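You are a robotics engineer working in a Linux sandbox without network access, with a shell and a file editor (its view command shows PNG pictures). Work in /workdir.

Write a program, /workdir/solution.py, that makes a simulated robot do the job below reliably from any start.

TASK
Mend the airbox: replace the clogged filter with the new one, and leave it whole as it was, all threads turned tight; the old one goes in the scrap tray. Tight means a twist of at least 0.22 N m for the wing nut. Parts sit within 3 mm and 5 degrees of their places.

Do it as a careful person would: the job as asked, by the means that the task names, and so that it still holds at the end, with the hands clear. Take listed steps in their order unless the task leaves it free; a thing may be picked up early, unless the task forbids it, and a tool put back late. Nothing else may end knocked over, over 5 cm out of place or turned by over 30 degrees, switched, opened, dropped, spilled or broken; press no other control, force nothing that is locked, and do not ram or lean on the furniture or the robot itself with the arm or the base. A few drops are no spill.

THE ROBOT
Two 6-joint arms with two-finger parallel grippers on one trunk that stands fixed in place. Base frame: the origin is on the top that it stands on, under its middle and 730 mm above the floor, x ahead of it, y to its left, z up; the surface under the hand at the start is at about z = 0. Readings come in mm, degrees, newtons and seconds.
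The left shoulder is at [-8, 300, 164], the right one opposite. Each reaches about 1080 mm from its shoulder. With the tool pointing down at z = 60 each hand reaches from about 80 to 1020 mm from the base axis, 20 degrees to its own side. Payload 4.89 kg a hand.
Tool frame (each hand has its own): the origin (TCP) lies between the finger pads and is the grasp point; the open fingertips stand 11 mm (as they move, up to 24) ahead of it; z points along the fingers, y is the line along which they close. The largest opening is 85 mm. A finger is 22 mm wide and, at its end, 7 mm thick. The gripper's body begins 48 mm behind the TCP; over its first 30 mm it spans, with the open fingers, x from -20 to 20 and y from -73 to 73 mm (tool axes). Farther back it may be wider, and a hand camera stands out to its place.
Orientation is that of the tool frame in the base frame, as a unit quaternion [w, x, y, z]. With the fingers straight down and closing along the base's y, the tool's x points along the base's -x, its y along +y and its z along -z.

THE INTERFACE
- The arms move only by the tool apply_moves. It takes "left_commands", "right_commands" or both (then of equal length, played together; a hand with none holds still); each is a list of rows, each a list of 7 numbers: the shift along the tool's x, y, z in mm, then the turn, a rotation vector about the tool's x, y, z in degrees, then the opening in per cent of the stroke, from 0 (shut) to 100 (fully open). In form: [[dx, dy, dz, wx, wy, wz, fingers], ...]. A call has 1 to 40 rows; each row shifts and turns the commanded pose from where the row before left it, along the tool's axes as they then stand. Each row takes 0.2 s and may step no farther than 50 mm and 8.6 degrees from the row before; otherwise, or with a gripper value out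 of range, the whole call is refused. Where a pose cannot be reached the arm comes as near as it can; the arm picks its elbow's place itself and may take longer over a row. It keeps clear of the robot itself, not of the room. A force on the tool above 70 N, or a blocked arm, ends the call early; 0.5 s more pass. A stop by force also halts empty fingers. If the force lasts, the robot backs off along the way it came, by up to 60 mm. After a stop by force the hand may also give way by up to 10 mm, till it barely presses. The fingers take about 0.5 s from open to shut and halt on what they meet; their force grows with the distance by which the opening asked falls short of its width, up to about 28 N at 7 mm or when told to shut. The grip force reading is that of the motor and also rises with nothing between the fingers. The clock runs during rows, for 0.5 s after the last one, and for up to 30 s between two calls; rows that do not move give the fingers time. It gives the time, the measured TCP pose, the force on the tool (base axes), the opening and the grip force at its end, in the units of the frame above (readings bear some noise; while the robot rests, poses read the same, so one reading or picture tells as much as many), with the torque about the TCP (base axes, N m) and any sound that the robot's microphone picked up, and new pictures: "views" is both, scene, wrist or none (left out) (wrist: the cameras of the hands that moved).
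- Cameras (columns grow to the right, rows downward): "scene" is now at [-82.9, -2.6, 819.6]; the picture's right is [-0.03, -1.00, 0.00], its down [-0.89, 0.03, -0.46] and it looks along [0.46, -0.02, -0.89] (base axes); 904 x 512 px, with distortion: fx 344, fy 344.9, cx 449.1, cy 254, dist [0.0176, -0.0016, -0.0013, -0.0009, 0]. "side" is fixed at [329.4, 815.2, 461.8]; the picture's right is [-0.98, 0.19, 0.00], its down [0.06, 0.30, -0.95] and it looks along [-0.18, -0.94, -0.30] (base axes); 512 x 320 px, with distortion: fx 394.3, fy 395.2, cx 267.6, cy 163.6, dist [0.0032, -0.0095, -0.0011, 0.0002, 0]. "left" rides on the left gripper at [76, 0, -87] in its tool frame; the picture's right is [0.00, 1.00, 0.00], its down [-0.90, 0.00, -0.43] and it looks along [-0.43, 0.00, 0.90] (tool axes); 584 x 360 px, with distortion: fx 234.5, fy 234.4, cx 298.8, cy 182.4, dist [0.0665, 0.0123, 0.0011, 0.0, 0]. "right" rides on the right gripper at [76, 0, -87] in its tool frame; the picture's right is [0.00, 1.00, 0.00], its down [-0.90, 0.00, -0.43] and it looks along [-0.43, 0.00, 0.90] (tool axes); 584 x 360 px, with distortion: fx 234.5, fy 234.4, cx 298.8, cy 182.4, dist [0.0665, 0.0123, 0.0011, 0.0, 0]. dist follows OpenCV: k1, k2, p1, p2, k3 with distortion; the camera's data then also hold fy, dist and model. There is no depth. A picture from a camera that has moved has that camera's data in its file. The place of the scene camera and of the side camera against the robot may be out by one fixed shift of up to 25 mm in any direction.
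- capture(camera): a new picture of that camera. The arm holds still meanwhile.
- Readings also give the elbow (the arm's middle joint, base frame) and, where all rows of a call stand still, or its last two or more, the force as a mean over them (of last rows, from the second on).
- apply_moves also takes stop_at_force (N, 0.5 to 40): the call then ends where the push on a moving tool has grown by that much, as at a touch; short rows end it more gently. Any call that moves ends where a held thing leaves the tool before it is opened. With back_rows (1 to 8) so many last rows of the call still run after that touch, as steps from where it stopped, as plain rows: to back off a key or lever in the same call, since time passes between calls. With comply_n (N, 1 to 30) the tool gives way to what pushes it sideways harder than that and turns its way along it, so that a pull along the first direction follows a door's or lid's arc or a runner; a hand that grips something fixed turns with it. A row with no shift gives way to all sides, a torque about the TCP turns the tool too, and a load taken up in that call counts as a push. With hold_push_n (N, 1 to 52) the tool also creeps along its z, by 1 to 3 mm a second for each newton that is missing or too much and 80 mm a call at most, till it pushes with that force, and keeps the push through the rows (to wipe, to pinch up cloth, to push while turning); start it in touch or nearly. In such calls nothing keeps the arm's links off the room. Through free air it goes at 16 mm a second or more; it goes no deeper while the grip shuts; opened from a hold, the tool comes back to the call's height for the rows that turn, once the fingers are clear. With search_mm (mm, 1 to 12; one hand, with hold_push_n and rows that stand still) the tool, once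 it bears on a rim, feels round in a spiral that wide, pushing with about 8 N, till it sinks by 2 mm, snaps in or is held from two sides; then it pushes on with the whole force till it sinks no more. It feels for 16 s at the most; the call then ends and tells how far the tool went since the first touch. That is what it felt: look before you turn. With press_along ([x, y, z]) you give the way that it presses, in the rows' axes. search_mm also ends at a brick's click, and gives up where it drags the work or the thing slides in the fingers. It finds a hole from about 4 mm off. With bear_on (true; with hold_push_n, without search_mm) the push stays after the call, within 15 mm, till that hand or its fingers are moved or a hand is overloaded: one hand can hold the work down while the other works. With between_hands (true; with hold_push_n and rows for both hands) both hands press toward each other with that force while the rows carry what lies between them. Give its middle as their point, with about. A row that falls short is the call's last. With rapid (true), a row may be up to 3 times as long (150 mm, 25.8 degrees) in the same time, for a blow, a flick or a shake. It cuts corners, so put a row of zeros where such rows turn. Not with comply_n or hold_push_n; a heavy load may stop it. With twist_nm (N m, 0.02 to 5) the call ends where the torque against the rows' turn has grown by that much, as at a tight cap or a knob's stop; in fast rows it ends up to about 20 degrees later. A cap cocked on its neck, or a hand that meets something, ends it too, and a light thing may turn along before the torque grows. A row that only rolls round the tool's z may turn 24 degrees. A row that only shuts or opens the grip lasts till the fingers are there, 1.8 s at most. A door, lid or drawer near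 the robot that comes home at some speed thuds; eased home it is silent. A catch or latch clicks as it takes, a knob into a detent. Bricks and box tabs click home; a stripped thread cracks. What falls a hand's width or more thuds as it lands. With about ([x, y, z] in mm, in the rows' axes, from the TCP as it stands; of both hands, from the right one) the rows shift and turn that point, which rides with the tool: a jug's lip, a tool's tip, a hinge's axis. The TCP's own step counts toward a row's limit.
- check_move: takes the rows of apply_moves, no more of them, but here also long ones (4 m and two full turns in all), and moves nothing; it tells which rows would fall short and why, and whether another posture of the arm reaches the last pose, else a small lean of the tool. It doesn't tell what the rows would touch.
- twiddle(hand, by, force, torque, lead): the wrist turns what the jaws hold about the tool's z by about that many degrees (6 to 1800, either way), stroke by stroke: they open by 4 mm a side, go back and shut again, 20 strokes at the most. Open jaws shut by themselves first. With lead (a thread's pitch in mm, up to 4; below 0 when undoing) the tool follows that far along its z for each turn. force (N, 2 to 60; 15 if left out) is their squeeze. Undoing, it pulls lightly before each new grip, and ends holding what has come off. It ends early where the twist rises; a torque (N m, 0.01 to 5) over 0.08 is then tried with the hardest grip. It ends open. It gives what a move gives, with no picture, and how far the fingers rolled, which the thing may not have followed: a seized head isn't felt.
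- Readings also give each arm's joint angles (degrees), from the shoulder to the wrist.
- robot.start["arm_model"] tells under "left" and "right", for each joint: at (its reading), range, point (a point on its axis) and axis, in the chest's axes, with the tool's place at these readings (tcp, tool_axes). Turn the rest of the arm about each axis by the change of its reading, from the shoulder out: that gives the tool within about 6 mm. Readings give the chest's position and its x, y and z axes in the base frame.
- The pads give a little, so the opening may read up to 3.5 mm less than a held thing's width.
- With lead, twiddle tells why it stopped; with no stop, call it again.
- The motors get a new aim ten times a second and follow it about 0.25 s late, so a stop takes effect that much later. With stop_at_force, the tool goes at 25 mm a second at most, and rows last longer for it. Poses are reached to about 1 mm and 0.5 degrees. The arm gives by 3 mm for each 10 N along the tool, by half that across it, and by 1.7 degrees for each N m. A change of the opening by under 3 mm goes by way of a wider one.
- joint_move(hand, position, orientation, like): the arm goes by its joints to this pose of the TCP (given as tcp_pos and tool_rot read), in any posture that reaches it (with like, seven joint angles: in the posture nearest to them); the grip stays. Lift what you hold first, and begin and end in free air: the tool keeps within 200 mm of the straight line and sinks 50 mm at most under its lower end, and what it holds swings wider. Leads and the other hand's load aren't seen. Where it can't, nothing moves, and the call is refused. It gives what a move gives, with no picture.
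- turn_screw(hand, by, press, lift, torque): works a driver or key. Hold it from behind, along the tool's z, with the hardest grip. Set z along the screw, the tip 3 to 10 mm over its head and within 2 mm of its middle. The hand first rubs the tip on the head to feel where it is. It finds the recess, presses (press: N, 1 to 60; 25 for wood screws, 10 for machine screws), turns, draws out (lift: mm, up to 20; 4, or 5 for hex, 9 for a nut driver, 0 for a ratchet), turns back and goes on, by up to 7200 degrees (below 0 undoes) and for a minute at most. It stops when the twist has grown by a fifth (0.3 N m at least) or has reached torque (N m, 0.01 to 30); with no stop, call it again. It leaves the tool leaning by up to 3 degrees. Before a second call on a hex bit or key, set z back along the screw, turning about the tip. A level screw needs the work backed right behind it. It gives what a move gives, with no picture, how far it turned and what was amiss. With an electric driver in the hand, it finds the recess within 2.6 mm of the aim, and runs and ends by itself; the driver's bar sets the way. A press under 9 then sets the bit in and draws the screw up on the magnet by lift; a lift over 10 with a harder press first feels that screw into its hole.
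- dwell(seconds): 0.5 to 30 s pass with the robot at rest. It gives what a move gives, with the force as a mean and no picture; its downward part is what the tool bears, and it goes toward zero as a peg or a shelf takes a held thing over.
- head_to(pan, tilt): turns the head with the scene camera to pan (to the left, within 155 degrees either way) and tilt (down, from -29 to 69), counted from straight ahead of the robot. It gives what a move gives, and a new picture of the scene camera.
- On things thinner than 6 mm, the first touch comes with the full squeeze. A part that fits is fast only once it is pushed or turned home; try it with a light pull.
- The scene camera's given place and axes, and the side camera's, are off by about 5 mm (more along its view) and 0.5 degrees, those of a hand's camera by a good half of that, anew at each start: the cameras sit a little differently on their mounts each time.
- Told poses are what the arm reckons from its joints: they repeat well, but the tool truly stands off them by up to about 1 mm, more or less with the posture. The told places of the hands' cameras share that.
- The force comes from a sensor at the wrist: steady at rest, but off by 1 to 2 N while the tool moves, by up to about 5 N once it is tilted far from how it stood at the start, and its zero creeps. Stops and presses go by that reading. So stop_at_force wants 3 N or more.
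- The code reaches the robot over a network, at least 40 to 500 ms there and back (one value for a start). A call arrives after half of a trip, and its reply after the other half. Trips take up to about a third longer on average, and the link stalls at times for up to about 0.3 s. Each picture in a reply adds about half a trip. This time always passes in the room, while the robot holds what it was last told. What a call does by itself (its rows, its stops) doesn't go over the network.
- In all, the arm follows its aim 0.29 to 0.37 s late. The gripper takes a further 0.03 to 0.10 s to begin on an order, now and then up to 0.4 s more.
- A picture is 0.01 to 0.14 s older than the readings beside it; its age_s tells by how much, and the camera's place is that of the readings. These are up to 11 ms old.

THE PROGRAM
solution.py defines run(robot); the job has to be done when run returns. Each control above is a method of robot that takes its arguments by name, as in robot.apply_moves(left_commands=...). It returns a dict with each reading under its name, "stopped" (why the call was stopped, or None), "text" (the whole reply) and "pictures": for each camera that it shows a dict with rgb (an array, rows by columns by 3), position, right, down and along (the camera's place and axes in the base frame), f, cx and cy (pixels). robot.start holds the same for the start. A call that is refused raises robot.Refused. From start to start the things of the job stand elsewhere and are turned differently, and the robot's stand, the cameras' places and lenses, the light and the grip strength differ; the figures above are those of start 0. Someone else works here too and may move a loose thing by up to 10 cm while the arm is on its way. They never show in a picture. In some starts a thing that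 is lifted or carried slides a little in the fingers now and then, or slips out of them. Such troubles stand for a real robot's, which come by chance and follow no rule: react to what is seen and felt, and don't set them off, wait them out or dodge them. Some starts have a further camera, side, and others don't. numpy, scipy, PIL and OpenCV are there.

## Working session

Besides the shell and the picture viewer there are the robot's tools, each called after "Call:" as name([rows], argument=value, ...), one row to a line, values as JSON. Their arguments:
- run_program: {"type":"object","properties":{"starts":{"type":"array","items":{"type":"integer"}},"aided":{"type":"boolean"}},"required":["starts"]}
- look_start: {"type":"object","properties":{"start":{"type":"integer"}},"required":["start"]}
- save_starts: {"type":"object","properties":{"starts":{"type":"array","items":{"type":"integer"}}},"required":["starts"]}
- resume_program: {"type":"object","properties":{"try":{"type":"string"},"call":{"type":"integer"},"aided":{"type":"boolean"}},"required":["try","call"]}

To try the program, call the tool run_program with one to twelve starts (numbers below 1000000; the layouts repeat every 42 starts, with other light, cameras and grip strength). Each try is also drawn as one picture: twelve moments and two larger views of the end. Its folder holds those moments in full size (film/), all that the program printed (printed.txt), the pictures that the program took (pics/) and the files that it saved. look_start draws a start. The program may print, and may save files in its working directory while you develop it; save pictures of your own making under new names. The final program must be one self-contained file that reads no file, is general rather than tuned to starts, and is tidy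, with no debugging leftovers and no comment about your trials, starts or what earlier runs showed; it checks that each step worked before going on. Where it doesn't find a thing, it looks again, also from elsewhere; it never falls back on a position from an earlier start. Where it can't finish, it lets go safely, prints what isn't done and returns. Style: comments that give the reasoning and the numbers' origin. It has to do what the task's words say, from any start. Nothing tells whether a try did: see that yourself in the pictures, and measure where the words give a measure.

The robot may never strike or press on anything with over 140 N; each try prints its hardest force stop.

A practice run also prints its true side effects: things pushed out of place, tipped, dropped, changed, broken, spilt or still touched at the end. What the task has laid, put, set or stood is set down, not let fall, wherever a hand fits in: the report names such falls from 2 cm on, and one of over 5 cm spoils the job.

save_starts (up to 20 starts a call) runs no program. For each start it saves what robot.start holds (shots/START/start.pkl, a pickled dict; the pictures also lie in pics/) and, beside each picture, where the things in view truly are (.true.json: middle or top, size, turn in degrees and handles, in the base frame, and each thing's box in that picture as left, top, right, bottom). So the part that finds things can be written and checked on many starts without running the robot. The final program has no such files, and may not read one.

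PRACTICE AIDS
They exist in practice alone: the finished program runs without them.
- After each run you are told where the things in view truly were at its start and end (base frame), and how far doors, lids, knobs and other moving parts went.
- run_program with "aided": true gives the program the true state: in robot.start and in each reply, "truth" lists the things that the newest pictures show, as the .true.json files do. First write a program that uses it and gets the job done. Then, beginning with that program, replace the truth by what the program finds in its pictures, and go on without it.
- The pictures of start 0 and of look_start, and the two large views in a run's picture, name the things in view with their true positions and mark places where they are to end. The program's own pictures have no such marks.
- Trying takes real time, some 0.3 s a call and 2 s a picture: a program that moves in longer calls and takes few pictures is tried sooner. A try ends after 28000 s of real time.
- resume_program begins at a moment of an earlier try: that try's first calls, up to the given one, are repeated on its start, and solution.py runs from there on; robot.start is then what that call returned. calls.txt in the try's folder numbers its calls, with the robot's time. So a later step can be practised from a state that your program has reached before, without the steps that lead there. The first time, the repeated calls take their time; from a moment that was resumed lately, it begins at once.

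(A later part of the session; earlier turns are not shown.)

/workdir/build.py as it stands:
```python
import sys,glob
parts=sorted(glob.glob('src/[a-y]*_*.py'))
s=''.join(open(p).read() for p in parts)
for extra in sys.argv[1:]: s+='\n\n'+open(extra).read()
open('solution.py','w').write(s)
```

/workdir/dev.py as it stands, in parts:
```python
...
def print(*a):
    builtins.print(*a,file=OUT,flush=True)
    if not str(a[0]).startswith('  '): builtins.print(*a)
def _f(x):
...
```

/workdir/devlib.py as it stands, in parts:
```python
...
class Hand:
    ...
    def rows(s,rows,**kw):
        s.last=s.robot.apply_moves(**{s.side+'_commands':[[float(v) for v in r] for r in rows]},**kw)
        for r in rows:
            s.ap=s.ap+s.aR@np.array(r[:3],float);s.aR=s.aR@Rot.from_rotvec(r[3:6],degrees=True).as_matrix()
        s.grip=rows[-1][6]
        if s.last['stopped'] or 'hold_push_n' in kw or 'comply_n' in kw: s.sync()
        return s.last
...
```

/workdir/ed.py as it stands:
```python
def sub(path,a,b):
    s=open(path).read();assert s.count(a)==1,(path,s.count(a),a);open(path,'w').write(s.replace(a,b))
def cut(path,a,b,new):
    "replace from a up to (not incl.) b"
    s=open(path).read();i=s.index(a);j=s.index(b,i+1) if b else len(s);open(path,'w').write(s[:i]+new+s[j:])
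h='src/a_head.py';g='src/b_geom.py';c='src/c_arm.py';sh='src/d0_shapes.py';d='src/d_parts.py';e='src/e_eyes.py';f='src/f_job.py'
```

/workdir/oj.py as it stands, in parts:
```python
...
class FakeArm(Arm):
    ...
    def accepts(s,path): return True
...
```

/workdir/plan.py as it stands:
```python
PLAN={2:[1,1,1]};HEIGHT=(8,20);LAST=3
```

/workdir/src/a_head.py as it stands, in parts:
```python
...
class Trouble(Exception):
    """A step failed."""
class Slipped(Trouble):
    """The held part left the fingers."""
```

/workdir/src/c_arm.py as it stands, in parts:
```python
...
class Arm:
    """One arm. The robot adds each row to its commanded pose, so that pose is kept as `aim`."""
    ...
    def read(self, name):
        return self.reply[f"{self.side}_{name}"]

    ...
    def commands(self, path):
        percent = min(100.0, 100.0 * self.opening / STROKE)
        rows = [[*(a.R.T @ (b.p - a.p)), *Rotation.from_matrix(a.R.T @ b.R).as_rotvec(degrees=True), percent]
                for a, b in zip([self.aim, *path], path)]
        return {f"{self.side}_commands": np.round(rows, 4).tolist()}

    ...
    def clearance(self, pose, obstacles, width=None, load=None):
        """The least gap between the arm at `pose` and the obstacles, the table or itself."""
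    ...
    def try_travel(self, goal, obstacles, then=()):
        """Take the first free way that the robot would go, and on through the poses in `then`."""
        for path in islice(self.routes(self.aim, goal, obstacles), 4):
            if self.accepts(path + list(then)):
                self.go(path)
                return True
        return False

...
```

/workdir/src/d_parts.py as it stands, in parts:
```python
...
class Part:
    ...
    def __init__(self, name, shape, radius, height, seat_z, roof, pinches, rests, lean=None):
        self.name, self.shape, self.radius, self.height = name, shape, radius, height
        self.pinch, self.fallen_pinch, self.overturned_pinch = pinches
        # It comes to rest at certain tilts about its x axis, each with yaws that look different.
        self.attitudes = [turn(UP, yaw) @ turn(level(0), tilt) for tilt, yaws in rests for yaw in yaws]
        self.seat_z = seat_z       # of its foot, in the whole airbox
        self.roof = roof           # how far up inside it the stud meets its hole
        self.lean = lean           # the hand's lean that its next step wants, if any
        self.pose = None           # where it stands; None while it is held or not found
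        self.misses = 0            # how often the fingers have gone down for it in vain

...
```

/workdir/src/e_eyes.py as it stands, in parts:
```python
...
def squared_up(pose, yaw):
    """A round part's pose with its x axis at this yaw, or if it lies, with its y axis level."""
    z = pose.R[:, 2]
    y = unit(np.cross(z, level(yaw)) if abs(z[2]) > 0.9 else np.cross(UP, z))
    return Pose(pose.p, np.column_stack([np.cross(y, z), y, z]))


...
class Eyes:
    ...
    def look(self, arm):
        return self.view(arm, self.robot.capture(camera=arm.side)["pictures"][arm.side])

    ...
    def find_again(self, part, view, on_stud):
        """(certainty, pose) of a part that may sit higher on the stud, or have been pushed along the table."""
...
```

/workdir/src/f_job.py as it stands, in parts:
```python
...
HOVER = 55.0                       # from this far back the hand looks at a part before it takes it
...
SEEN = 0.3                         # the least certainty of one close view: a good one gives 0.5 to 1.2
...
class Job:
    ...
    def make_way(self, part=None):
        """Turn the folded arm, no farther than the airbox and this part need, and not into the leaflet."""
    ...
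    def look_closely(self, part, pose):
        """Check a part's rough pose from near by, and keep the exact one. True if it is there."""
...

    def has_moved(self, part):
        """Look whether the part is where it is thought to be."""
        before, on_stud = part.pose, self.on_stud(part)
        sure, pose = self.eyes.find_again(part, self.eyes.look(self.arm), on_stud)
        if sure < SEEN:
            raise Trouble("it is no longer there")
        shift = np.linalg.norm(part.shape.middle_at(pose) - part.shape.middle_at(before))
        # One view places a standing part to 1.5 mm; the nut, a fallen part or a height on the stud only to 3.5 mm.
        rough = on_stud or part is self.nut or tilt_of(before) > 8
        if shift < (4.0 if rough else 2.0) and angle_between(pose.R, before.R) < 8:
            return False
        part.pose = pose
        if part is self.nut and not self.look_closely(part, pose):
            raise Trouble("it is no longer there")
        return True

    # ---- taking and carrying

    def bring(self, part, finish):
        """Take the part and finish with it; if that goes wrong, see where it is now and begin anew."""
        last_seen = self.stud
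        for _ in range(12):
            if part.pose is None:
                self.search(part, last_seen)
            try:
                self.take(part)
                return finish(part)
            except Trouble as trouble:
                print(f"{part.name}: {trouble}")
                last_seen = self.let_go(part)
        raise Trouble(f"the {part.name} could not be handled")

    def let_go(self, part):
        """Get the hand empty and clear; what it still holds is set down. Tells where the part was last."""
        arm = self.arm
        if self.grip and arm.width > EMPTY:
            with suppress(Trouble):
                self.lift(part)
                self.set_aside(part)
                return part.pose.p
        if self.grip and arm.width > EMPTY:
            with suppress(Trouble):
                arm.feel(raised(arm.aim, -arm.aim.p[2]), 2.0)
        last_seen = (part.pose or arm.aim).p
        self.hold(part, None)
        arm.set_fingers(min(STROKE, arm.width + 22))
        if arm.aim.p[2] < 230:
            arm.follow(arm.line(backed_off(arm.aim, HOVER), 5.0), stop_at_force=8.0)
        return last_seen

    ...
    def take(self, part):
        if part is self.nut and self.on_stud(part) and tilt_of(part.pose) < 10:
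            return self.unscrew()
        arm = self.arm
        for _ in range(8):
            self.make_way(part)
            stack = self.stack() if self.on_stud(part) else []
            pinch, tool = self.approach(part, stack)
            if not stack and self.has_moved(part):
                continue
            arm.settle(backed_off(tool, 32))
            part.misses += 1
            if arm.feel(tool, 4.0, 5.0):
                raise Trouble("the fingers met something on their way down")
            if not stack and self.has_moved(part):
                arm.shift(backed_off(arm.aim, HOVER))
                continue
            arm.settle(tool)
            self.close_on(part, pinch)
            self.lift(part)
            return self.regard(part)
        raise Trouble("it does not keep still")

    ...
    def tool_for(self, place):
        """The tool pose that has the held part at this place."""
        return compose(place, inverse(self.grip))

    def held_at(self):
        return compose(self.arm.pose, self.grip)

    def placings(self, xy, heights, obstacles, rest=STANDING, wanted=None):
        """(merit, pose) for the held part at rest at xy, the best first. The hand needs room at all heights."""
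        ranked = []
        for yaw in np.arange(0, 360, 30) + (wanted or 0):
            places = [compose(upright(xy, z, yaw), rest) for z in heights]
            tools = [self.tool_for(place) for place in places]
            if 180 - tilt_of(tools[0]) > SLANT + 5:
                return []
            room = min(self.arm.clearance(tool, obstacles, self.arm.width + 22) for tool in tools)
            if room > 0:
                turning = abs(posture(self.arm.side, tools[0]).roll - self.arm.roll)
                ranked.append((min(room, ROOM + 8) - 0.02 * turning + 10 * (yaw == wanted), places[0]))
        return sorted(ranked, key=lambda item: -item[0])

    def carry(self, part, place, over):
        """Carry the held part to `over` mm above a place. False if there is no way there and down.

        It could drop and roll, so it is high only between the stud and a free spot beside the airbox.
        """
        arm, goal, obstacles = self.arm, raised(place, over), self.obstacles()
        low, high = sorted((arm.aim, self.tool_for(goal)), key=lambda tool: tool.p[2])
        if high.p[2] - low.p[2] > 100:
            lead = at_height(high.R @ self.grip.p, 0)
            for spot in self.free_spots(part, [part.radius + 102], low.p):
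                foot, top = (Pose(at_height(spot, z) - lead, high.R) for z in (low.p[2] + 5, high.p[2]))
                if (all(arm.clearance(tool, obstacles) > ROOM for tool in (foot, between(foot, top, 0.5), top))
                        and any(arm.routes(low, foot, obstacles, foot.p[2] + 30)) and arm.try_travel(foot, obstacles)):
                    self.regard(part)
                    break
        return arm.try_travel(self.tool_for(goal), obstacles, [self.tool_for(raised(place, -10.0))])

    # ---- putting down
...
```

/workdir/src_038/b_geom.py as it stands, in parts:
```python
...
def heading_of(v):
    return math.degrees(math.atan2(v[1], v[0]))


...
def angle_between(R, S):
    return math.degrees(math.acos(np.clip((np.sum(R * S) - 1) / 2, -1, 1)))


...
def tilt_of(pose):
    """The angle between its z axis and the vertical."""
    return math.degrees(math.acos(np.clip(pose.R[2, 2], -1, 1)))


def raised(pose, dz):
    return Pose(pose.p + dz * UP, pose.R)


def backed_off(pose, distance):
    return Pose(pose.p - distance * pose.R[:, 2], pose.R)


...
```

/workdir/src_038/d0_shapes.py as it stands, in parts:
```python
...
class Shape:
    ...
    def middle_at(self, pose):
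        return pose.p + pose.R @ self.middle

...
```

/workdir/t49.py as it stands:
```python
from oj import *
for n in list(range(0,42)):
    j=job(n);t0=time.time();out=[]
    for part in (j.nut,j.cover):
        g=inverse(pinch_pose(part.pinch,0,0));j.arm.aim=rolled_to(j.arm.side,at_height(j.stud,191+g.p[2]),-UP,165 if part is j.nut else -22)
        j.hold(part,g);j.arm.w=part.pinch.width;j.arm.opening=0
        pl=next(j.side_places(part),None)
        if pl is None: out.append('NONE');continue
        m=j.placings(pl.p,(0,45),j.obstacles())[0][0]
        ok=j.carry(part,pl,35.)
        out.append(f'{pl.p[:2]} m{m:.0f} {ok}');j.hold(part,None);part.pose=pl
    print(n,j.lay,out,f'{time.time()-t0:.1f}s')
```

```bash
cd /workdir && python3 - <<'E'
from ed import *
sub(f,"""            room = min(self.arm.clearance(tool, obstacles, self.arm.width + 22) for tool in tools)
""","""            tools.append(backed_off(tools[0], HOVER))
            room = min(self.arm.clearance(tool, obstacles, self.arm.width + 22) for tool in tools)
""")
sub(f,"""        return arm.try_travel(self.tool_for(goal), obstacles, [self.tool_for(raised(place, -10.0))])
""","""        down = self.tool_for(raised(place, -10.0))
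        return arm.try_travel(self.tool_for(goal), obstacles, [down, backed_off(down, HOVER + 20)])
""")
sub(f,"        if arm.aim.p[2] < 230:\n","        if arm.aim.p[2] < 230 and arm.accepts([backed_off(arm.aim, HOVER + 20)]):\n")
sub(f,"            part.misses += 1\n","")
sub(f,"""                last_seen = self.let_go(part)
""","""                part.misses += 1
                last_seen = self.let_go(part)
""")
sub(d,"# how often the fingers have gone down for it in vain","# how often things went wrong since it was last gripped")
cut(f,"    def has_moved(self, part):","    # ---- taking and carrying",'''    def has_moved(self, part, slack=0.0):
        """Look whether the part is where it is thought to be."""
        before, on_stud = part.pose, self.on_stud(part)
        sure, pose = self.eyes.find_again(part, self.eyes.look(self.arm), on_stud)
        if sure < SEEN:
            if part.misses > 1:            # each search has found it again, so it is only hidden from here
                return False
            raise Trouble("it is no longer there")
        if part is not self.nut:
            before, pose = (squared_up(each, heading_of(before.R[:, 0])) for each in (before, pose))
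        shift = np.linalg.norm(part.shape.middle_at(pose) - part.shape.middle_at(before))
        # One view places a standing part to 1.5 mm; the nut, a fallen part or a height on the stud only to 3.5 mm.
        rough = on_stud or part is self.nut or tilt_of(before) > 8
        if shift < (4.0 if rough else 2.0) + slack and angle_between(pose.R, before.R) < 8 + slack:
            return False
        part.pose = pose
        if part is self.nut and not self.look_closely(part, pose):
            raise Trouble("it is no longer there")
        return True

''')
sub(f,"        for _ in range(8):\n            self.make_way(part)","        for slack in 0.5 * np.arange(8):       # so that views which disagree do not send the hand to and fro\n            self.make_way(part)")
s=open(f).read().replace("if not stack and self.has_moved(part):","if not stack and self.has_moved(part, slack):");open(f,'w').write(s)
E
cat > dev_slip.py <<'E'
# natural-like forced slips: open the fingers U(2,14) s after a grip
import random
SL=dict(T=None,n=0,rnd=None,part=None)
_hold=Job.hold
def hold(self,part,grip):
    if SL['rnd'] is None: SL['rnd']=random.Random(SEED+int(self.eyes.overview[0].picture['rgb'].sum()))
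    r=SL['rnd']
    if grip is not None and self.grip is None and SL['n']<MOST and r.random()<CHANCE[self.parts.index(part)]:
        SL['T']=self.arm.reply['t']+r.uniform(*WHEN);SL['part']=part
    if grip is None: SL['T']=None
    _hold(self,part,grip)
Job.hold=hold
_follow2=Arm.follow
def follow(self,path,rest=0,**o):
    path=list(path)
    if SL['T'] and len(self.load) and path and 'hold_push_n' not in o:
        t=self.reply['t']+.5;a=self.aim
        for k,b in enumerate(path[:36]):
            t+=max(.2,np.linalg.norm(b.p-a.p)/25 if 'stop_at_force' in o else 0);a=b
            if t>SL['T']:
                part=path[:k+3];rows=self.commands(part);key=next(iter(rows))
                for row in rows[key][k:]: row[6]=min(100,(self.width+14)/.85)
                self.reply=self.robot.apply_moves(**rows,**o);self.aim=self.pose if self.reply['stopped'] else part[-1]
                SL['T']=None;SL['n']+=1
                print('FORCED',SL['part'].name,_f(JOB[0].held_at()))
                self.load=np.zeros((0,4));self.opening=self.width;_follow2(self,[],6);JOB[0].grip=None
                raise Slipped('it slipped out of the fingers')
    return _follow2(self,path,rest,**o)
Arm.follow=follow
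E
echo 'SEED=1;MOST=5;CHANCE=[.7,.6,.6,.6];WHEN=(2,14)' > plan.py; python3 build.py dev.py dev_slip.py plan.py; OMP_NUM_THREADS=1 python3 t49.py | grep -c NONE
```

```text
0
```

Call:
run_program(starts=[0,3,4,10,17,18,21,23,25,37], aided=true)

```text
start 0: the program ran to its end; ended at 887 s after 500 calls; force stops 0; side effects: none; picture: runs/046_start0/film.png
truly, at the start (base frame, mm): new filter middle [27.0, -222.0, 33.0], turned 158.0 degrees; airbox cover middle [130.0, -100.0, 121.0], turned -90.0 degrees; wing nut middle [130.0, -100.0, 174.0], turned -90.0 degrees; scrap tray top [140.0, 230.0, 4.0], turned -90.0 degrees; leaflet middle [401.0, -71.0, 133.0], turned -101.0 degrees
truly, at the end (base frame, mm): new filter middle [130.0, -99.0, 111.0], turned 159.0 degrees; airbox cover middle [130.0, -100.0, 121.0], turned -90.0 degrees; wing nut middle [130.0, -100.0, 173.0], turned 87.0 degrees; clogged filter middle [148.0, 226.0, 31.0], turned 90.0 degrees; scrap tray top [140.0, 230.0, 4.0], turned -90.0 degrees; leaflet middle [401.0, -71.0, 133.0], turned -101.0 degrees; scrap tray middle [140.0, 230.0, 15.0], turned -90.0 degrees
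FORCED wing nut [234.1 -38.5  82. ]/y-82/t0
wing nut: it slipped out of the fingers
FORCED clogged filter [231.  -10.9 113.3]/y112/t5
clogged filter: it slipped out of the fingers
FORCED clogged filter [112.2 200.8  31.7]/y-75/t90
clogged filter: it slipped out of the fingers
clogged filter: it is no longer there
FORCED clogged filter [144.1 195.7  48.9]/y71/t90
clogged filter: it slipped out of the fingers
FORCED clogged filter [145.  228.9  22.2]/y30/t0
clogged filter: it slipped out of the fingers
The airbox is mended.

start 3: the program ran to its end; ended at 848 s after 447 calls; force stops 0; side effects: none; picture: runs/046_start3/film.png
truly, at the start (base frame, mm): new filter middle [275.0, 251.0, 33.0], turned 131.0 degrees; airbox cover middle [170.0, 100.0, 121.0], turned 90.0 degrees; wing nut middle [170.0, 100.0, 174.0], turned 90.0 degrees; scrap tray top [160.0, -230.0, 4.0], turned 90.0 degrees
truly, at the end (base frame, mm): new filter middle [170.0, 100.0, 111.0], turned 131.0 degrees; airbox cover middle [170.0, 99.0, 121.0], turned 90.0 degrees; wing nut middle [170.0, 100.0, 173.0], turned -144.0 degrees; clogged filter middle [161.0, -225.0, 37.0], turned -30.0 degrees; scrap tray top [160.0, -230.0, 4.0], turned 90.0 degrees; leaflet middle [-180.0, 146.0, 133.0], turned 93.0 degrees; scrap tray middle [160.0, -230.0, 15.0], turned 90.0 degrees
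FORCED wing nut [274.9 -82.3  18.8]/y30/t0
wing nut: it slipped out of the fingers
FORCED wing nut [170.2  99.5 197.5]/y153/t0
wing nut: it slipped out of the fingers
FORCED wing nut [170.5 100.1 196.8]/y-27/t0
wing nut: it slipped out of the fingers
FORCED wing nut [170.8  99.5 196.7]/y165/t0
wing nut: it slipped out of the fingers
FORCED wing nut [169.9  99.8 196.8]/y-51/t0
wing nut: it slipped out of the fingers
The airbox is mended.

start 4: the program ran to its end; ended at 904 s after 473 calls; force stops 0; side effects: none; picture: runs/046_start4/film.png
truly, at the start (base frame, mm): new filter middle [177.0, -366.0, 33.0], turned 10.0 degrees; airbox cover middle [130.0, -100.0, 121.0], turned -90.0 degrees; wing nut middle [130.0, -100.0, 174.0], turned -90.0 degrees; scrap tray top [140.0, 230.0, 4.0], turned -90.0 degrees; leaflet middle [447.0, -93.0, 133.0], turned -75.0 degrees
truly, at the end (base frame, mm): new filter middle [131.0, -100.0, 111.0], turned 10.0 degrees; airbox cover middle [130.0, -100.0, 121.0], turned -90.0 degrees; wing nut middle [130.0, -100.0, 173.0], turned 84.0 degrees; clogged filter middle [144.0, 226.0, 37.0], turned 120.0 degrees; scrap tray top [140.0, 230.0, 4.0], turned -90.0 degrees; leaflet middle [447.0, -93.0, 133.0], turned -75.0 degrees; scrap tray middle [140.0, 230.0, 15.0], turned -90.0 degrees
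FORCED wing nut [159.2  67.1   0.7]/y-60/t0
wing nut: it slipped out of the fingers
FORCED wing nut [159.8  67.2  -0.4]/y120/t0
wing nut: it slipped out of the fingers
FORCED wing nut [159.4  67.1  15.3]/y120/t0
wing nut: it slipped out of the fingers
FORCED wing nut [159.7  67.1  -0. ]/y121/t0
wing nut: it slipped out of the fingers
FORCED wing nut [160.   67.2  -0.3]/y120/t0
wing nut: it slipped out of the fingers
The airbox is mended.

start 10: the program ran to its end; ended at 878 s after 484 calls; force stops 0; side effects: none; picture: runs/046_start10/film.png
truly, at the start (base frame, mm): new filter middle [159.0, -280.0, 33.0], turned 37.0 degrees; airbox cover middle [130.0, -100.0, 121.0], turned -90.0 degrees; wing nut middle [130.0, -100.0, 174.0], turned -90.0 degrees; scrap tray top [140.0, 230.0, 4.0], turned -90.0 degrees; leaflet middle [388.0, 7.0, 133.0], turned -87.0 degrees
truly, at the end (base frame, mm): new filter middle [131.0, -100.0, 111.0], turned 37.0 degrees; airbox cover middle [131.0, -100.0, 121.0], turned -90.0 degrees; wing nut middle [130.0, -100.0, 173.0], turned 82.0 degrees; clogged filter middle [142.0, 227.0, 37.0], turned 30.0 degrees; scrap tray top [140.0, 230.0, 4.0], turned -90.0 degrees; leaflet middle [388.0, 7.0, 133.0], turned -87.0 degrees; scrap tray middle [140.0, 230.0, 15.0], turned -90.0 degrees
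FORCED wing nut [238.3  18.8  70.2]/y-124/t0
wing nut: it slipped out of the fingers
FORCED wing nut [245.7  98.9  18.3]/y150/t0
wing nut: it slipped out of the fingers
FORCED wing nut [245.5  99.1   0.2]/y150/t0
wing nut: it slipped out of the fingers
FORCED wing nut [244.8  99.3  39.4]/y166/t0
wing nut: it slipped out of the fingers
FORCED wing nut [245.8  99.7  40.1]/y170/t0
wing nut: it slipped out of the fingers
The airbox is mended.

start 17: the program ran to its end; ended at 881 s after 465 calls; force stops 0; side effects: none; picture: runs/046_start17/film.png
truly, at the start (base frame, mm): new filter middle [381.0, 193.0, 33.0], turned 7.0 degrees; airbox cover middle [370.0, 0.0, 121.0], turned 90.0 degrees; wing nut middle [370.0, 0.0, 174.0], turned 90.0 degrees; scrap tray top [360.0, -330.0, 4.0], turned 90.0 degrees; scrap tray middle [360.0, -330.0, 15.0], turned 90.0 degrees; leaflet middle [171.0, 83.0, 133.0], turned 87.0 degrees
truly, at the end (base frame, mm): new filter middle [371.0, 1.0, 111.0], turned 6.0 degrees; airbox cover middle [370.0, 0.0, 121.0], turned 90.0 degrees; wing nut middle [370.0, 0.0, 173.0], turned 8.0 degrees; clogged filter middle [358.0, -324.0, 37.0], turned -120.0 degrees; scrap tray top [360.0, -330.0, 4.0], turned 90.0 degrees; leaflet middle [171.0, 83.0, 133.0], turned 87.0 degrees; scrap tray middle [360.0, -330.0, 15.0], turned 90.0 degrees
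FORCED wing nut [369.4 120.6  40.6]/y24/t0
wing nut: it slipped out of the fingers
FORCED cover [ 355.5 -157.9   40.3]/y75/t1
cover: it slipped out of the fingers
FORCED cover [ 340.6 -168.2   10.2]/y90/t1
cover: it slipped out of the fingers
FORCED cover [ 340.8 -167.9   34.4]/y90/t0
cover: it slipped out of the fingers
FORCED cover [ 340.1 -167.6   15.4]/y90/t0
cover: it slipped out of the fingers
The airbox is mended.

start 18: the program ran to its end; ended at 832 s after 461 calls; force stops 0; side effects: none; picture: runs/046_start18/film.png
truly, at the start (base frame, mm): new filter middle [237.0, -342.0, 33.0], turned 132.0 degrees; airbox cover middle [130.0, -100.0, 121.0], turned -90.0 degrees; wing nut middle [130.0, -100.0, 174.0], turned -90.0 degrees; scrap tray top [140.0, 230.0, 4.0], turned -90.0 degrees; leaflet middle [340.0, 12.0, 133.0], turned -92.0 degrees
truly, at the end (base frame, mm): new filter middle [130.0, -100.0, 111.0], turned 101.0 degrees; airbox cover middle [129.0, -99.0, 121.0], turned -87.0 degrees; wing nut middle [130.0, -100.0, 173.0], turned -96.0 degrees; clogged filter middle [141.0, 229.0, 37.0], turned 120.0 degrees; scrap tray top [140.0, 230.0, 4.0], turned -90.0 degrees; leaflet middle [340.0, 12.0, 133.0], turned -92.0 degrees; scrap tray middle [140.0, 230.0, 15.0], turned -90.0 degrees
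FORCED new filter [ 130.2 -230.   176.5]/y-30/t1
new filter: it slipped out of the fingers
FORCED new filter [ 152.8 -228.2  116.7]/y90/t2
new filter: it slipped out of the fingers
FORCED new filter [ 152.5 -227.8  117.5]/y90/t1
new filter: it slipped out of the fingers
FORCED new filter [ 152.6 -228.3   39.1]/y90/t0
new filter: it slipped out of the fingers
FORCED cover [129.8 -99.6 175.1]/y90/t1
cover: it slipped out of the fingers
The airbox is mended.

start 21: the program ran to its end; ended at 1302 s after 621 calls; force stops 0; side effects: none; picture: runs/046_start21/film.png
truly, at the start (base frame, mm): new filter middle [83.0, -275.0, 33.0], turned -83.0 degrees; airbox cover middle [130.0, -100.0, 121.0], turned -90.0 degrees; wing nut middle [130.0, -100.0, 174.0], turned -90.0 degrees; scrap tray top [140.0, 230.0, 4.0], turned -90.0 degrees; leaflet middle [358.0, -2.0, 133.0], turned -85.0 degrees
truly, at the end (base frame, mm): new filter middle [129.0, -100.0, 111.0], turned -83.0 degrees; airbox cover middle [130.0, -100.0, 121.0], turned -155.0 degrees; wing nut middle [162.0, 66.0, 5.0], turned -120.0 degrees; clogged filter middle [141.0, 229.0, 37.0], turned 118.0 degrees; scrap tray top [140.0, 230.0, 4.0], turned -90.0 degrees; scrap tray middle [140.0, 230.0, 15.0], turned -90.0 degrees; leaflet middle [358.0, -2.0, 133.0], turned -85.0 degrees
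FORCED wing nut [171.6  22.8 100.7]/y-159/t0
wing nut: it slipped out of the fingers
FORCED cover [ 328.1 -337.3   33.9]/y30/t1
cover: it slipped out of the fingers
FORCED cover [129.8 -99.9 179.6]/y90/t2
cover: it slipped out of the fingers
FORCED cover [130.4 -99.3 190.8]/y90/t0
cover: it slipped out of the fingers
FORCED wing nut [ 94.5 107.9 118.2]/y90/t0
wing nut: it slipped out of the fingers
wing nut: it needs a better grip
wing nut: it needs a better grip
wing nut: the fingers shut to 0.0 mm instead of 38.0
wing nut: it needs a better grip
wing nut: it needs a better grip
wing nut: it needs a better grip
wing nut: it needs a better grip
wing nut: it slipped out of the fingers
wing nut: the fingers shut to 12.3 mm instead of 38.0
wing nut: the fingers shut to 0.0 mm instead of 38.0
wing nut: it needs a better grip
Stopped: the wing nut could not be handled. Not done: screw the wing nut on tight

start 23: the program ran to its end; ended at 893 s after 454 calls; force stops 0; side effects: none; picture: runs/046_start23/film.png
truly, at the start (base frame, mm): new filter middle [51.0, 213.0, 33.0], turned -18.0 degrees; airbox cover middle [170.0, 100.0, 121.0], turned 90.0 degrees; wing nut middle [170.0, 100.0, 174.0], turned 90.0 degrees; scrap tray top [160.0, -230.0, 4.0], turned 90.0 degrees
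truly, at the end (base frame, mm): new filter middle [170.0, 100.0, 111.0], turned -17.0 degrees; airbox cover middle [170.0, 100.0, 121.0], turned 90.0 degrees; wing nut middle [170.0, 100.0, 173.0], turned 30.0 degrees; clogged filter middle [161.0, -231.0, 37.0], turned -60.0 degrees; scrap tray top [160.0, -230.0, 4.0], turned 90.0 degrees; leaflet middle [-175.0, 80.0, 133.0], turned 90.0 degrees; scrap tray middle [160.0, -230.0, 15.0], turned 90.0 degrees
FORCED wing nut [274.  -81.9  14.1]/y30/t0
wing nut: it slipped out of the fingers
FORCED wing nut [274.7 -81.2   0.3]/y30/t0
wing nut: it slipped out of the fingers
FORCED wing nut [274.6 -81.6  15.5]/y30/t0
wing nut: it slipped out of the fingers
FORCED wing nut [274.7 -81.9  18.3]/y30/t0
wing nut: it slipped out of the fingers
FORCED cover [145.1 -43.3  39.6]/y90/t0
cover: it slipped out of the fingers
The airbox is mended.

start 25: the program ran to its end; ended at 808 s after 461 calls; force stops 0; side effects: none; picture: runs/046_start25/film.png
truly, at the start (base frame, mm): new filter middle [31.0, -170.0, 33.0], turned 84.0 degrees; airbox cover middle [130.0, -100.0, 121.0], turned -90.0 degrees; wing nut middle [130.0, -100.0, 174.0], turned -90.0 degrees; scrap tray top [140.0, 230.0, 4.0], turned -90.0 degrees; leaflet middle [391.0, -16.0, 133.0], turned -98.0 degrees
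truly, at the end (base frame, mm): new filter middle [130.0, -99.0, 111.0], turned 84.0 degrees; airbox cover middle [129.0, -100.0, 121.0], turned -90.0 degrees; wing nut middle [130.0, -100.0, 173.0], turned -102.0 degrees; clogged filter middle [142.0, 231.0, 37.0], turned 120.0 degrees; scrap tray top [140.0, 230.0, 4.0], turned -90.0 degrees; leaflet middle [391.0, -16.0, 133.0], turned -98.0 degrees; scrap tray middle [140.0, 230.0, 15.0], turned -90.0 degrees
FORCED wing nut [275.2 150.    6.9]/y180/t0
wing nut: it slipped out of the fingers
FORCED wing nut [274.9 151.3   3.1]/y-180/t1
wing nut: it slipped out of the fingers
FORCED wing nut [274.9 151.3   2.8]/y150/t0
wing nut: it slipped out of the fingers
FORCED wing nut [275.8 150.8   4.3]/y150/t0
wing nut: it slipped out of the fingers
FORCED cover [130.6 -99.4 170.4]/y90/t0
cover: it slipped out of the fingers
The airbox is mended.

start 37: the program ran to its end; ended at 904 s after 452 calls; force stops 0; side effects: none; picture: runs/046_start37/film.png
truly, at the start (base frame, mm): new filter middle [506.0, -3.0, 33.0], turned 179.0 degrees; airbox cover middle [370.0, 0.0, 121.0], turned 90.0 degrees; wing nut middle [370.0, 0.0, 174.0], turned 90.0 degrees; scrap tray top [360.0, -330.0, 4.0], turned 90.0 degrees; scrap tray middle [360.0, -330.0, 15.0], turned 90.0 degrees
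truly, at the end (base frame, mm): new filter middle [370.0, 0.0, 111.0], turned -148.0 degrees; airbox cover middle [370.0, 1.0, 121.0], turned 87.0 degrees; wing nut middle [370.0, 0.0, 173.0], turned 11.0 degrees; clogged filter middle [362.0, -329.0, 37.0], turned -120.0 degrees; scrap tray top [360.0, -330.0, 4.0], turned 90.0 degrees; leaflet middle [173.0, 71.0, 133.0], turned 90.0 degrees; scrap tray middle [360.0, -330.0, 15.0], turned 90.0 degrees
FORCED wing nut [370.1 169.7  35. ]/y30/t0
wing nut: it slipped out of the fingers
FORCED cover [435.9 114.3 191.3]/y90/t0
cover: it slipped out of the fingers
FORCED cover [370.2   0.3 179.1]/y90/t0
cover: it slipped out of the fingers
FORCED cover [370.8  -0.5 135.9]/y90/t0
cover: it slipped out of the fingers
FORCED cover [369.8  -0.4 151.7]/y90/t0
cover: it slipped out of the fingers
The airbox is mended.
```

```bash
cd /workdir; tac runs/046_start21/out.txt | sed '/FORCED wing nut/q' | tac | grep -v -e make_way -e search -e find_fallen -e " take " -e " lift " -e screw_on -e let_go | cut -c1-175 | head -75
```

```text
FORCED wing nut [ 94.5 107.9 118.2]/y90/t0
   785.2 #56 carry wing nut [130.  -99.9 169. ]/y-158/t0 28.00 -> RAISED @[ 94.4 107.5 144.3]/y90/t180 w26.8 r-31 F[-0.1  0.1 -0.1] T-0.02
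wing nut: it slipped out of the fingers
   818.6 #60 look_closely wing nut [ 87.9 108.2   9.2]/y-89/t112 -> True @[ 79.2 107.5  84.2]/y29/t180 w85.1 r-90 F[0.  0.  0.1] T0.0
   824.4 #60 approach wing nut . -> (P38.0/3.5, [ 72.3 107.9  26. ]/y90/t180) @[ 72.3 108.1  80.6]/y90/t180 w62.3 r-28 F[ 0.5 -0.2  0.2] T-0.01
   824.4 #61 find_again wing nut . False -> (1.24, [ 87.8 106.9   9.2]/y-92/t112) 
   829.8 #62 find_again wing nut . False -> (1.02, [ 88.2 107.2   9.2]/y-93/t112) 
   835.0 #62 close_on wing nut P38.0/3.5 -> None @[ 72.4 107.9  25.7]/y90/t180 w17.3 r-28 F[0.4 0.3 1. ] T0.0
wing nut: it needs a better grip
   842.0 #62 carry wing nut [167.   63.3   9.2]/y-119/t112 35.00 -> True @[166.5  63.4  59.3]/y60/t180 w17.3 r-68 F[ 0.  -0.1  0.1] T-0.02
   stop 848.1 [166.6  63.4  25.8]/y60/t180 stopped in row 19 (left hand): the force on the tool changed by as much as was asked; the  []
   852.0 #62 stand wing nut [167.   63.3   9.2]/y-119/t112 -> None @[166.9  63.   81. ]/y60/t180 w39.1 r-68 F[-0.1  0.1 -0.5] T-0.02
   852.0 #63 find_again wing nut . False -> (1.24, [173.1  58.1   9.2]/y-123/t112) 
   864.5 #65 look_closely wing nut [173.1  58.1   9.2]/y-123/t112 -> True @[165.9  62.7  84.7]/y-142/t180 w85.1 r90 F[0.  0.4 0.2] T-0.02
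   870.4 #65 approach wing nut . -> (P38.0/-3.5, [167.7  62.4  27.5]/y147/t177) @[169.9  61.1  82.7]/y147/t177 w62.3 r18 F[0.2 0.2 0. ] T0.01
   870.4 #66 find_again wing nut . False -> (1.08, [173.9  59.7   5.4]/y-119/t87) 
   875.8 #67 find_again wing nut . False -> (0.73, [174.6  59.8   5.4]/y-121/t87) 
   880.5 #67 close_on wing nut P38.0/-3.5 -> None @[167.8  62.   27.5]/y147/t177 w37.2 r18 F[-0.2  0.   0.3] T0.0
wing nut: it needs a better grip
   888.0 #67 carry wing nut [167.3  62.4   6.8]/y-123/t87 35.00 -> True @[162.1  65.7  63.5]/y147/t177 w37.6 r18 F[ 0.  -0.1  0.3] T0.02
   stop 894.7 [162.6  65.1  27.4]/y147/t177 stopped in row 22 (left hand): the force on the tool changed by as much as was asked; the  []
   898.6 #67 stand wing nut [167.3  62.4   6.8]/y-123/t87 -> None @[164.9  64.3  82.7]/y147/t177 w59.7 r18 F[-0.3  0.3 -0.2] T-0.01
   898.6 #68 find_again wing nut . False -> (1.10, [168.   62.    6.8]/y-121/t87) 
   902.3 #68 approach wing nut . -> (P38.0/-3.5, [162.3  65.2  29. ]/y147/t177) @[165.1  62.8  84.3]/y147/t177 w61.6 r18 F[ 0.   0.  -0.1] T0.0
   902.3 #69 find_again wing nut . False -> (1.13, [168.   62.9   6.8]/y-121/t87) 
   910.8 #70 find_again wing nut . False -> (0.78, [168.8  63.    6.8]/y-120/t87) 
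   915.6 #70 close_on wing nut P38.0/-3.5 -> RAISED @[164.7  65.   36.7]/y147/t178 w0.0 r18 F[ 1.2  3.7 17.1] T-0.01
wing nut: the fingers shut to 0.0 mm instead of 38.0
   950.8 #74 look_closely wing nut [167.6  60.9   9.2]/y-113/t112 -> True @[159.2  63.9  84.7]/y-143/t180 w85.1 r90 F[-0.1  0.  -0.1] T-0.02
   956.4 #74 approach wing nut . -> (P38.0/-3.5, [153.3  66.8  26.6]/y156/t158) @[134.3  74.9  77.4]/y156/t158 w62.3 r39 F[-0.2 -0.7  1.6] T0.05
   956.4 #75 find_again wing nut . False -> (1.31, [167.   61.1   9.2]/y-114/t112) 
   961.7 #76 find_again wing nut . False -> (1.00, [167.6  60.7   9.2]/y-114/t112) 
   966.2 #76 close_on wing nut P38.0/-3.5 -> None @[153.1  66.5  26.6]/y156/t158 w38.0 r37 F[ 0.  -0.6  1.4] T0.03
wing nut: it needs a better grip
   974.7 #76 carry wing nut [164.6  60.5   9.2]/y-144/t112 35.00 -> True @[154.5  73.   61.4]/y126/t158 w38.0 r-1 F[-0.2 -0.7  0.9] T0.04
   stop 981.2 [154.9  73.1  26.3]/y126/t158 stopped in row 20 (left hand): the force on the tool changed by as much as was asked; the  []
   985.0 #76 stand wing nut [164.6  60.5   9.2]/y-144/t112 -> None @[142.3  89.8  77.3]/y126/t158 w60.0 r-2 F[ 0.2 -0.7  0.5] T0.01
   985.0 #77 find_again wing nut . False -> (1.24, [164.3  60.4   9.2]/y-145/t112) 
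   988.7 #77 approach wing nut . -> (P38.0/-3.5, [155.1  73.   26.6]/y126/t158) @[142.4  89.7  78. ]/y126/t158 w61.9 r-2 F[ 0.1 -0.8  0.6] T0.0
   988.7 #78 find_again wing nut . False -> (1.17, [166.2  61.3   9.2]/y-141/t112) 
   995.5 #79 find_again wing nut . False -> (0.91, [164.8  60.9   9.2]/y-144/t112) 
   1003.5 #79 close_on wing nut P38.0/-3.5 -> None @[155.1  72.7  27. ]/y126/t158 w38.0 r-2 F[ 0.3 -0.2  2.7] T-0.01
wing nut: it needs a better grip
   1010.7 #79 carry wing nut [164.6  60.5   9.2]/y-144/t112 35.00 -> True @[155.7  73.4  61.9]/y126/t158 w38.0 r-2 F[ 0.5 -1.   1.2] T-0.01
   stop 1017.3 [156.1  73.3  26.9]/y126/t158 stopped in row 21 (left hand): the force on the tool changed by as much as was asked; the  []
   1021.2 #79 stand wing nut [164.6  60.5   9.2]/y-144/t112 -> None @[143.3  90.6  78.2]/y126/t158 w60.0 r-2 F[ 0.1 -0.8  0.8] T0.0
   1021.2 #80 find_again wing nut . False -> (1.21, [165.4  60.8   9.2]/y-143/t112) 
   1024.7 #80 approach wing nut . -> (P38.0/-3.5, [156.   73.4  26.6]/y126/t158) @[143.9  91.4  78. ]/y126/t158 w61.9 r-2 F[ 0.3 -0.8  0.8] T0.01
   1024.7 #81 find_again wing nut . False -> (1.22, [165.6  61.2   9.2]/y-144/t112) 
   1036.5 #82 find_again wing nut . False -> (0.86, [165.4  61.3   9.2]/y-144/t112) 
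   1041.0 #82 close_on wing nut P38.0/-3.5 -> None @[156.7  73.7  26.5]/y126/t158 w38.0 r-2 F[ 0.2 -0.8  1.1] T0.0
wing nut: it needs a better grip
   1048.0 #82 carry wing nut [164.6  60.5   9.2]/y-144/t112 35.00 -> True @[155.9  72.8  62.3]/y126/t158 w38.0 r-2 F[ 0.4 -0.4  1.2] T-0.02
   stop 1054.8 [156.1  72.8  26.5]/y126/t158 stopped in row 22 (left hand): the force on the tool changed by as much as was asked; the  []
   1058.8 #82 stand wing nut [164.6  60.5   9.2]/y-144/t112 -> None @[143.6  89.9  77.4]/y126/t158 w60.0 r-2 F[ 0.3 -0.8  0.6] T0.0
   1058.8 #83 find_again wing nut . False -> (1.27, [165.5  60.5   9.2]/y-144/t112) 
   1062.2 #83 approach wing nut . -> (P38.0/-3.5, [156.1  72.8  26.6]/y126/t158) @[143.7  89.8  77.2]/y126/t158 w61.9 r-2 F[ 0.2 -0.5  0.9] T0.0
   1062.2 #84 find_again wing nut . False -> (1.26, [165.5  60.3   9.2]/y-144/t112) 
   1069.1 #85 find_again wing nut . False -> (0.89, [166.5  60.4   9.2]/y-144/t112) 
   1073.5 #85 close_on wing nut P38.0/-3.5 -> None @[156.3  72.8  26.8]/y126/t158 w38.0 r-2 F[ 0.3 -0.3  1.1] T-0.01
wing nut: it needs a better grip
   1080.6 #85 carry wing nut [164.6  60.5   9.2]/y-144/t112 35.00 -> True @[155.7  73.6  62. ]/y126/t158 w38.0 r-2 F[ 0.5 -0.4  0.4] T0.0
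   stop 1087.2 [155.8  73.1  27.1]/y126/t158 stopped in row 21 (left hand): the force on the tool changed by as much as was asked; the  []
   1091.1 #85 stand wing nut [164.6  60.5   9.2]/y-144/t112 -> None @[143.5  89.8  77.7]/y126/t158 w60.0 r-2 F[ 0.4 -0.4  0.7] T-0.02
   1091.1 #86 find_again wing nut . False -> (1.20, [166.9  60.9   9.2]/y-140/t112) 
   1094.6 #86 approach wing nut . -> (P38.0/-3.5, [155.7  73.2  26.6]/y126/t158) @[142.9  90.6  77.1]/y126/t158 w61.9 r-2 F[ 0.3 -0.7  0.5] T0.02
   1094.6 #87 find_again wing nut . False -> (1.24, [165.8  60.6   9.2]/y-143/t112) 
   1106.5 #88 find_again wing nut . False -> (0.90, [165.7  60.4   9.2]/y-144/t112) 
   1112.7 #88 close_on wing nut P38.0/-3.5 -> None @[155.8  73.3  27.1]/y126/t158 w38.0 r-2 F[ 0.4 -0.6  0.9] T0.0
   stop 1115.7 [155.7  73.6  57.6]/y126/t158 stopped in row 7 (left hand): the held thing left the tool; the commanded pose is now the  []
wing nut: it slipped out of the fingers
   1150.1 #92 look_closely wing nut [161.3  67.    7.1]/y-147/t92 -> True @[155.7  74.2  85.5]/y38/t180 w85.1 r-90 F[-0.2  0.4 -0.3] T-0.01
   1156.3 #92 approach wing nut . -> (P38.0/-3.5, [157.5  74.3  28.6]/y123/t177) @[158.2  76.7  83.8]/y123/t177 w62.3 r-6 F[-0.1 -0.1  0.1] T-0.01
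   1156.3 #93 find_again wing nut . False -> (1.17, [161.4  67.8   7.1]/y-147/t92) 
   1161.5 #94 find_again wing nut . False -> (0.91, [161.7  68.2   7.1]/y-147/t92) 
```

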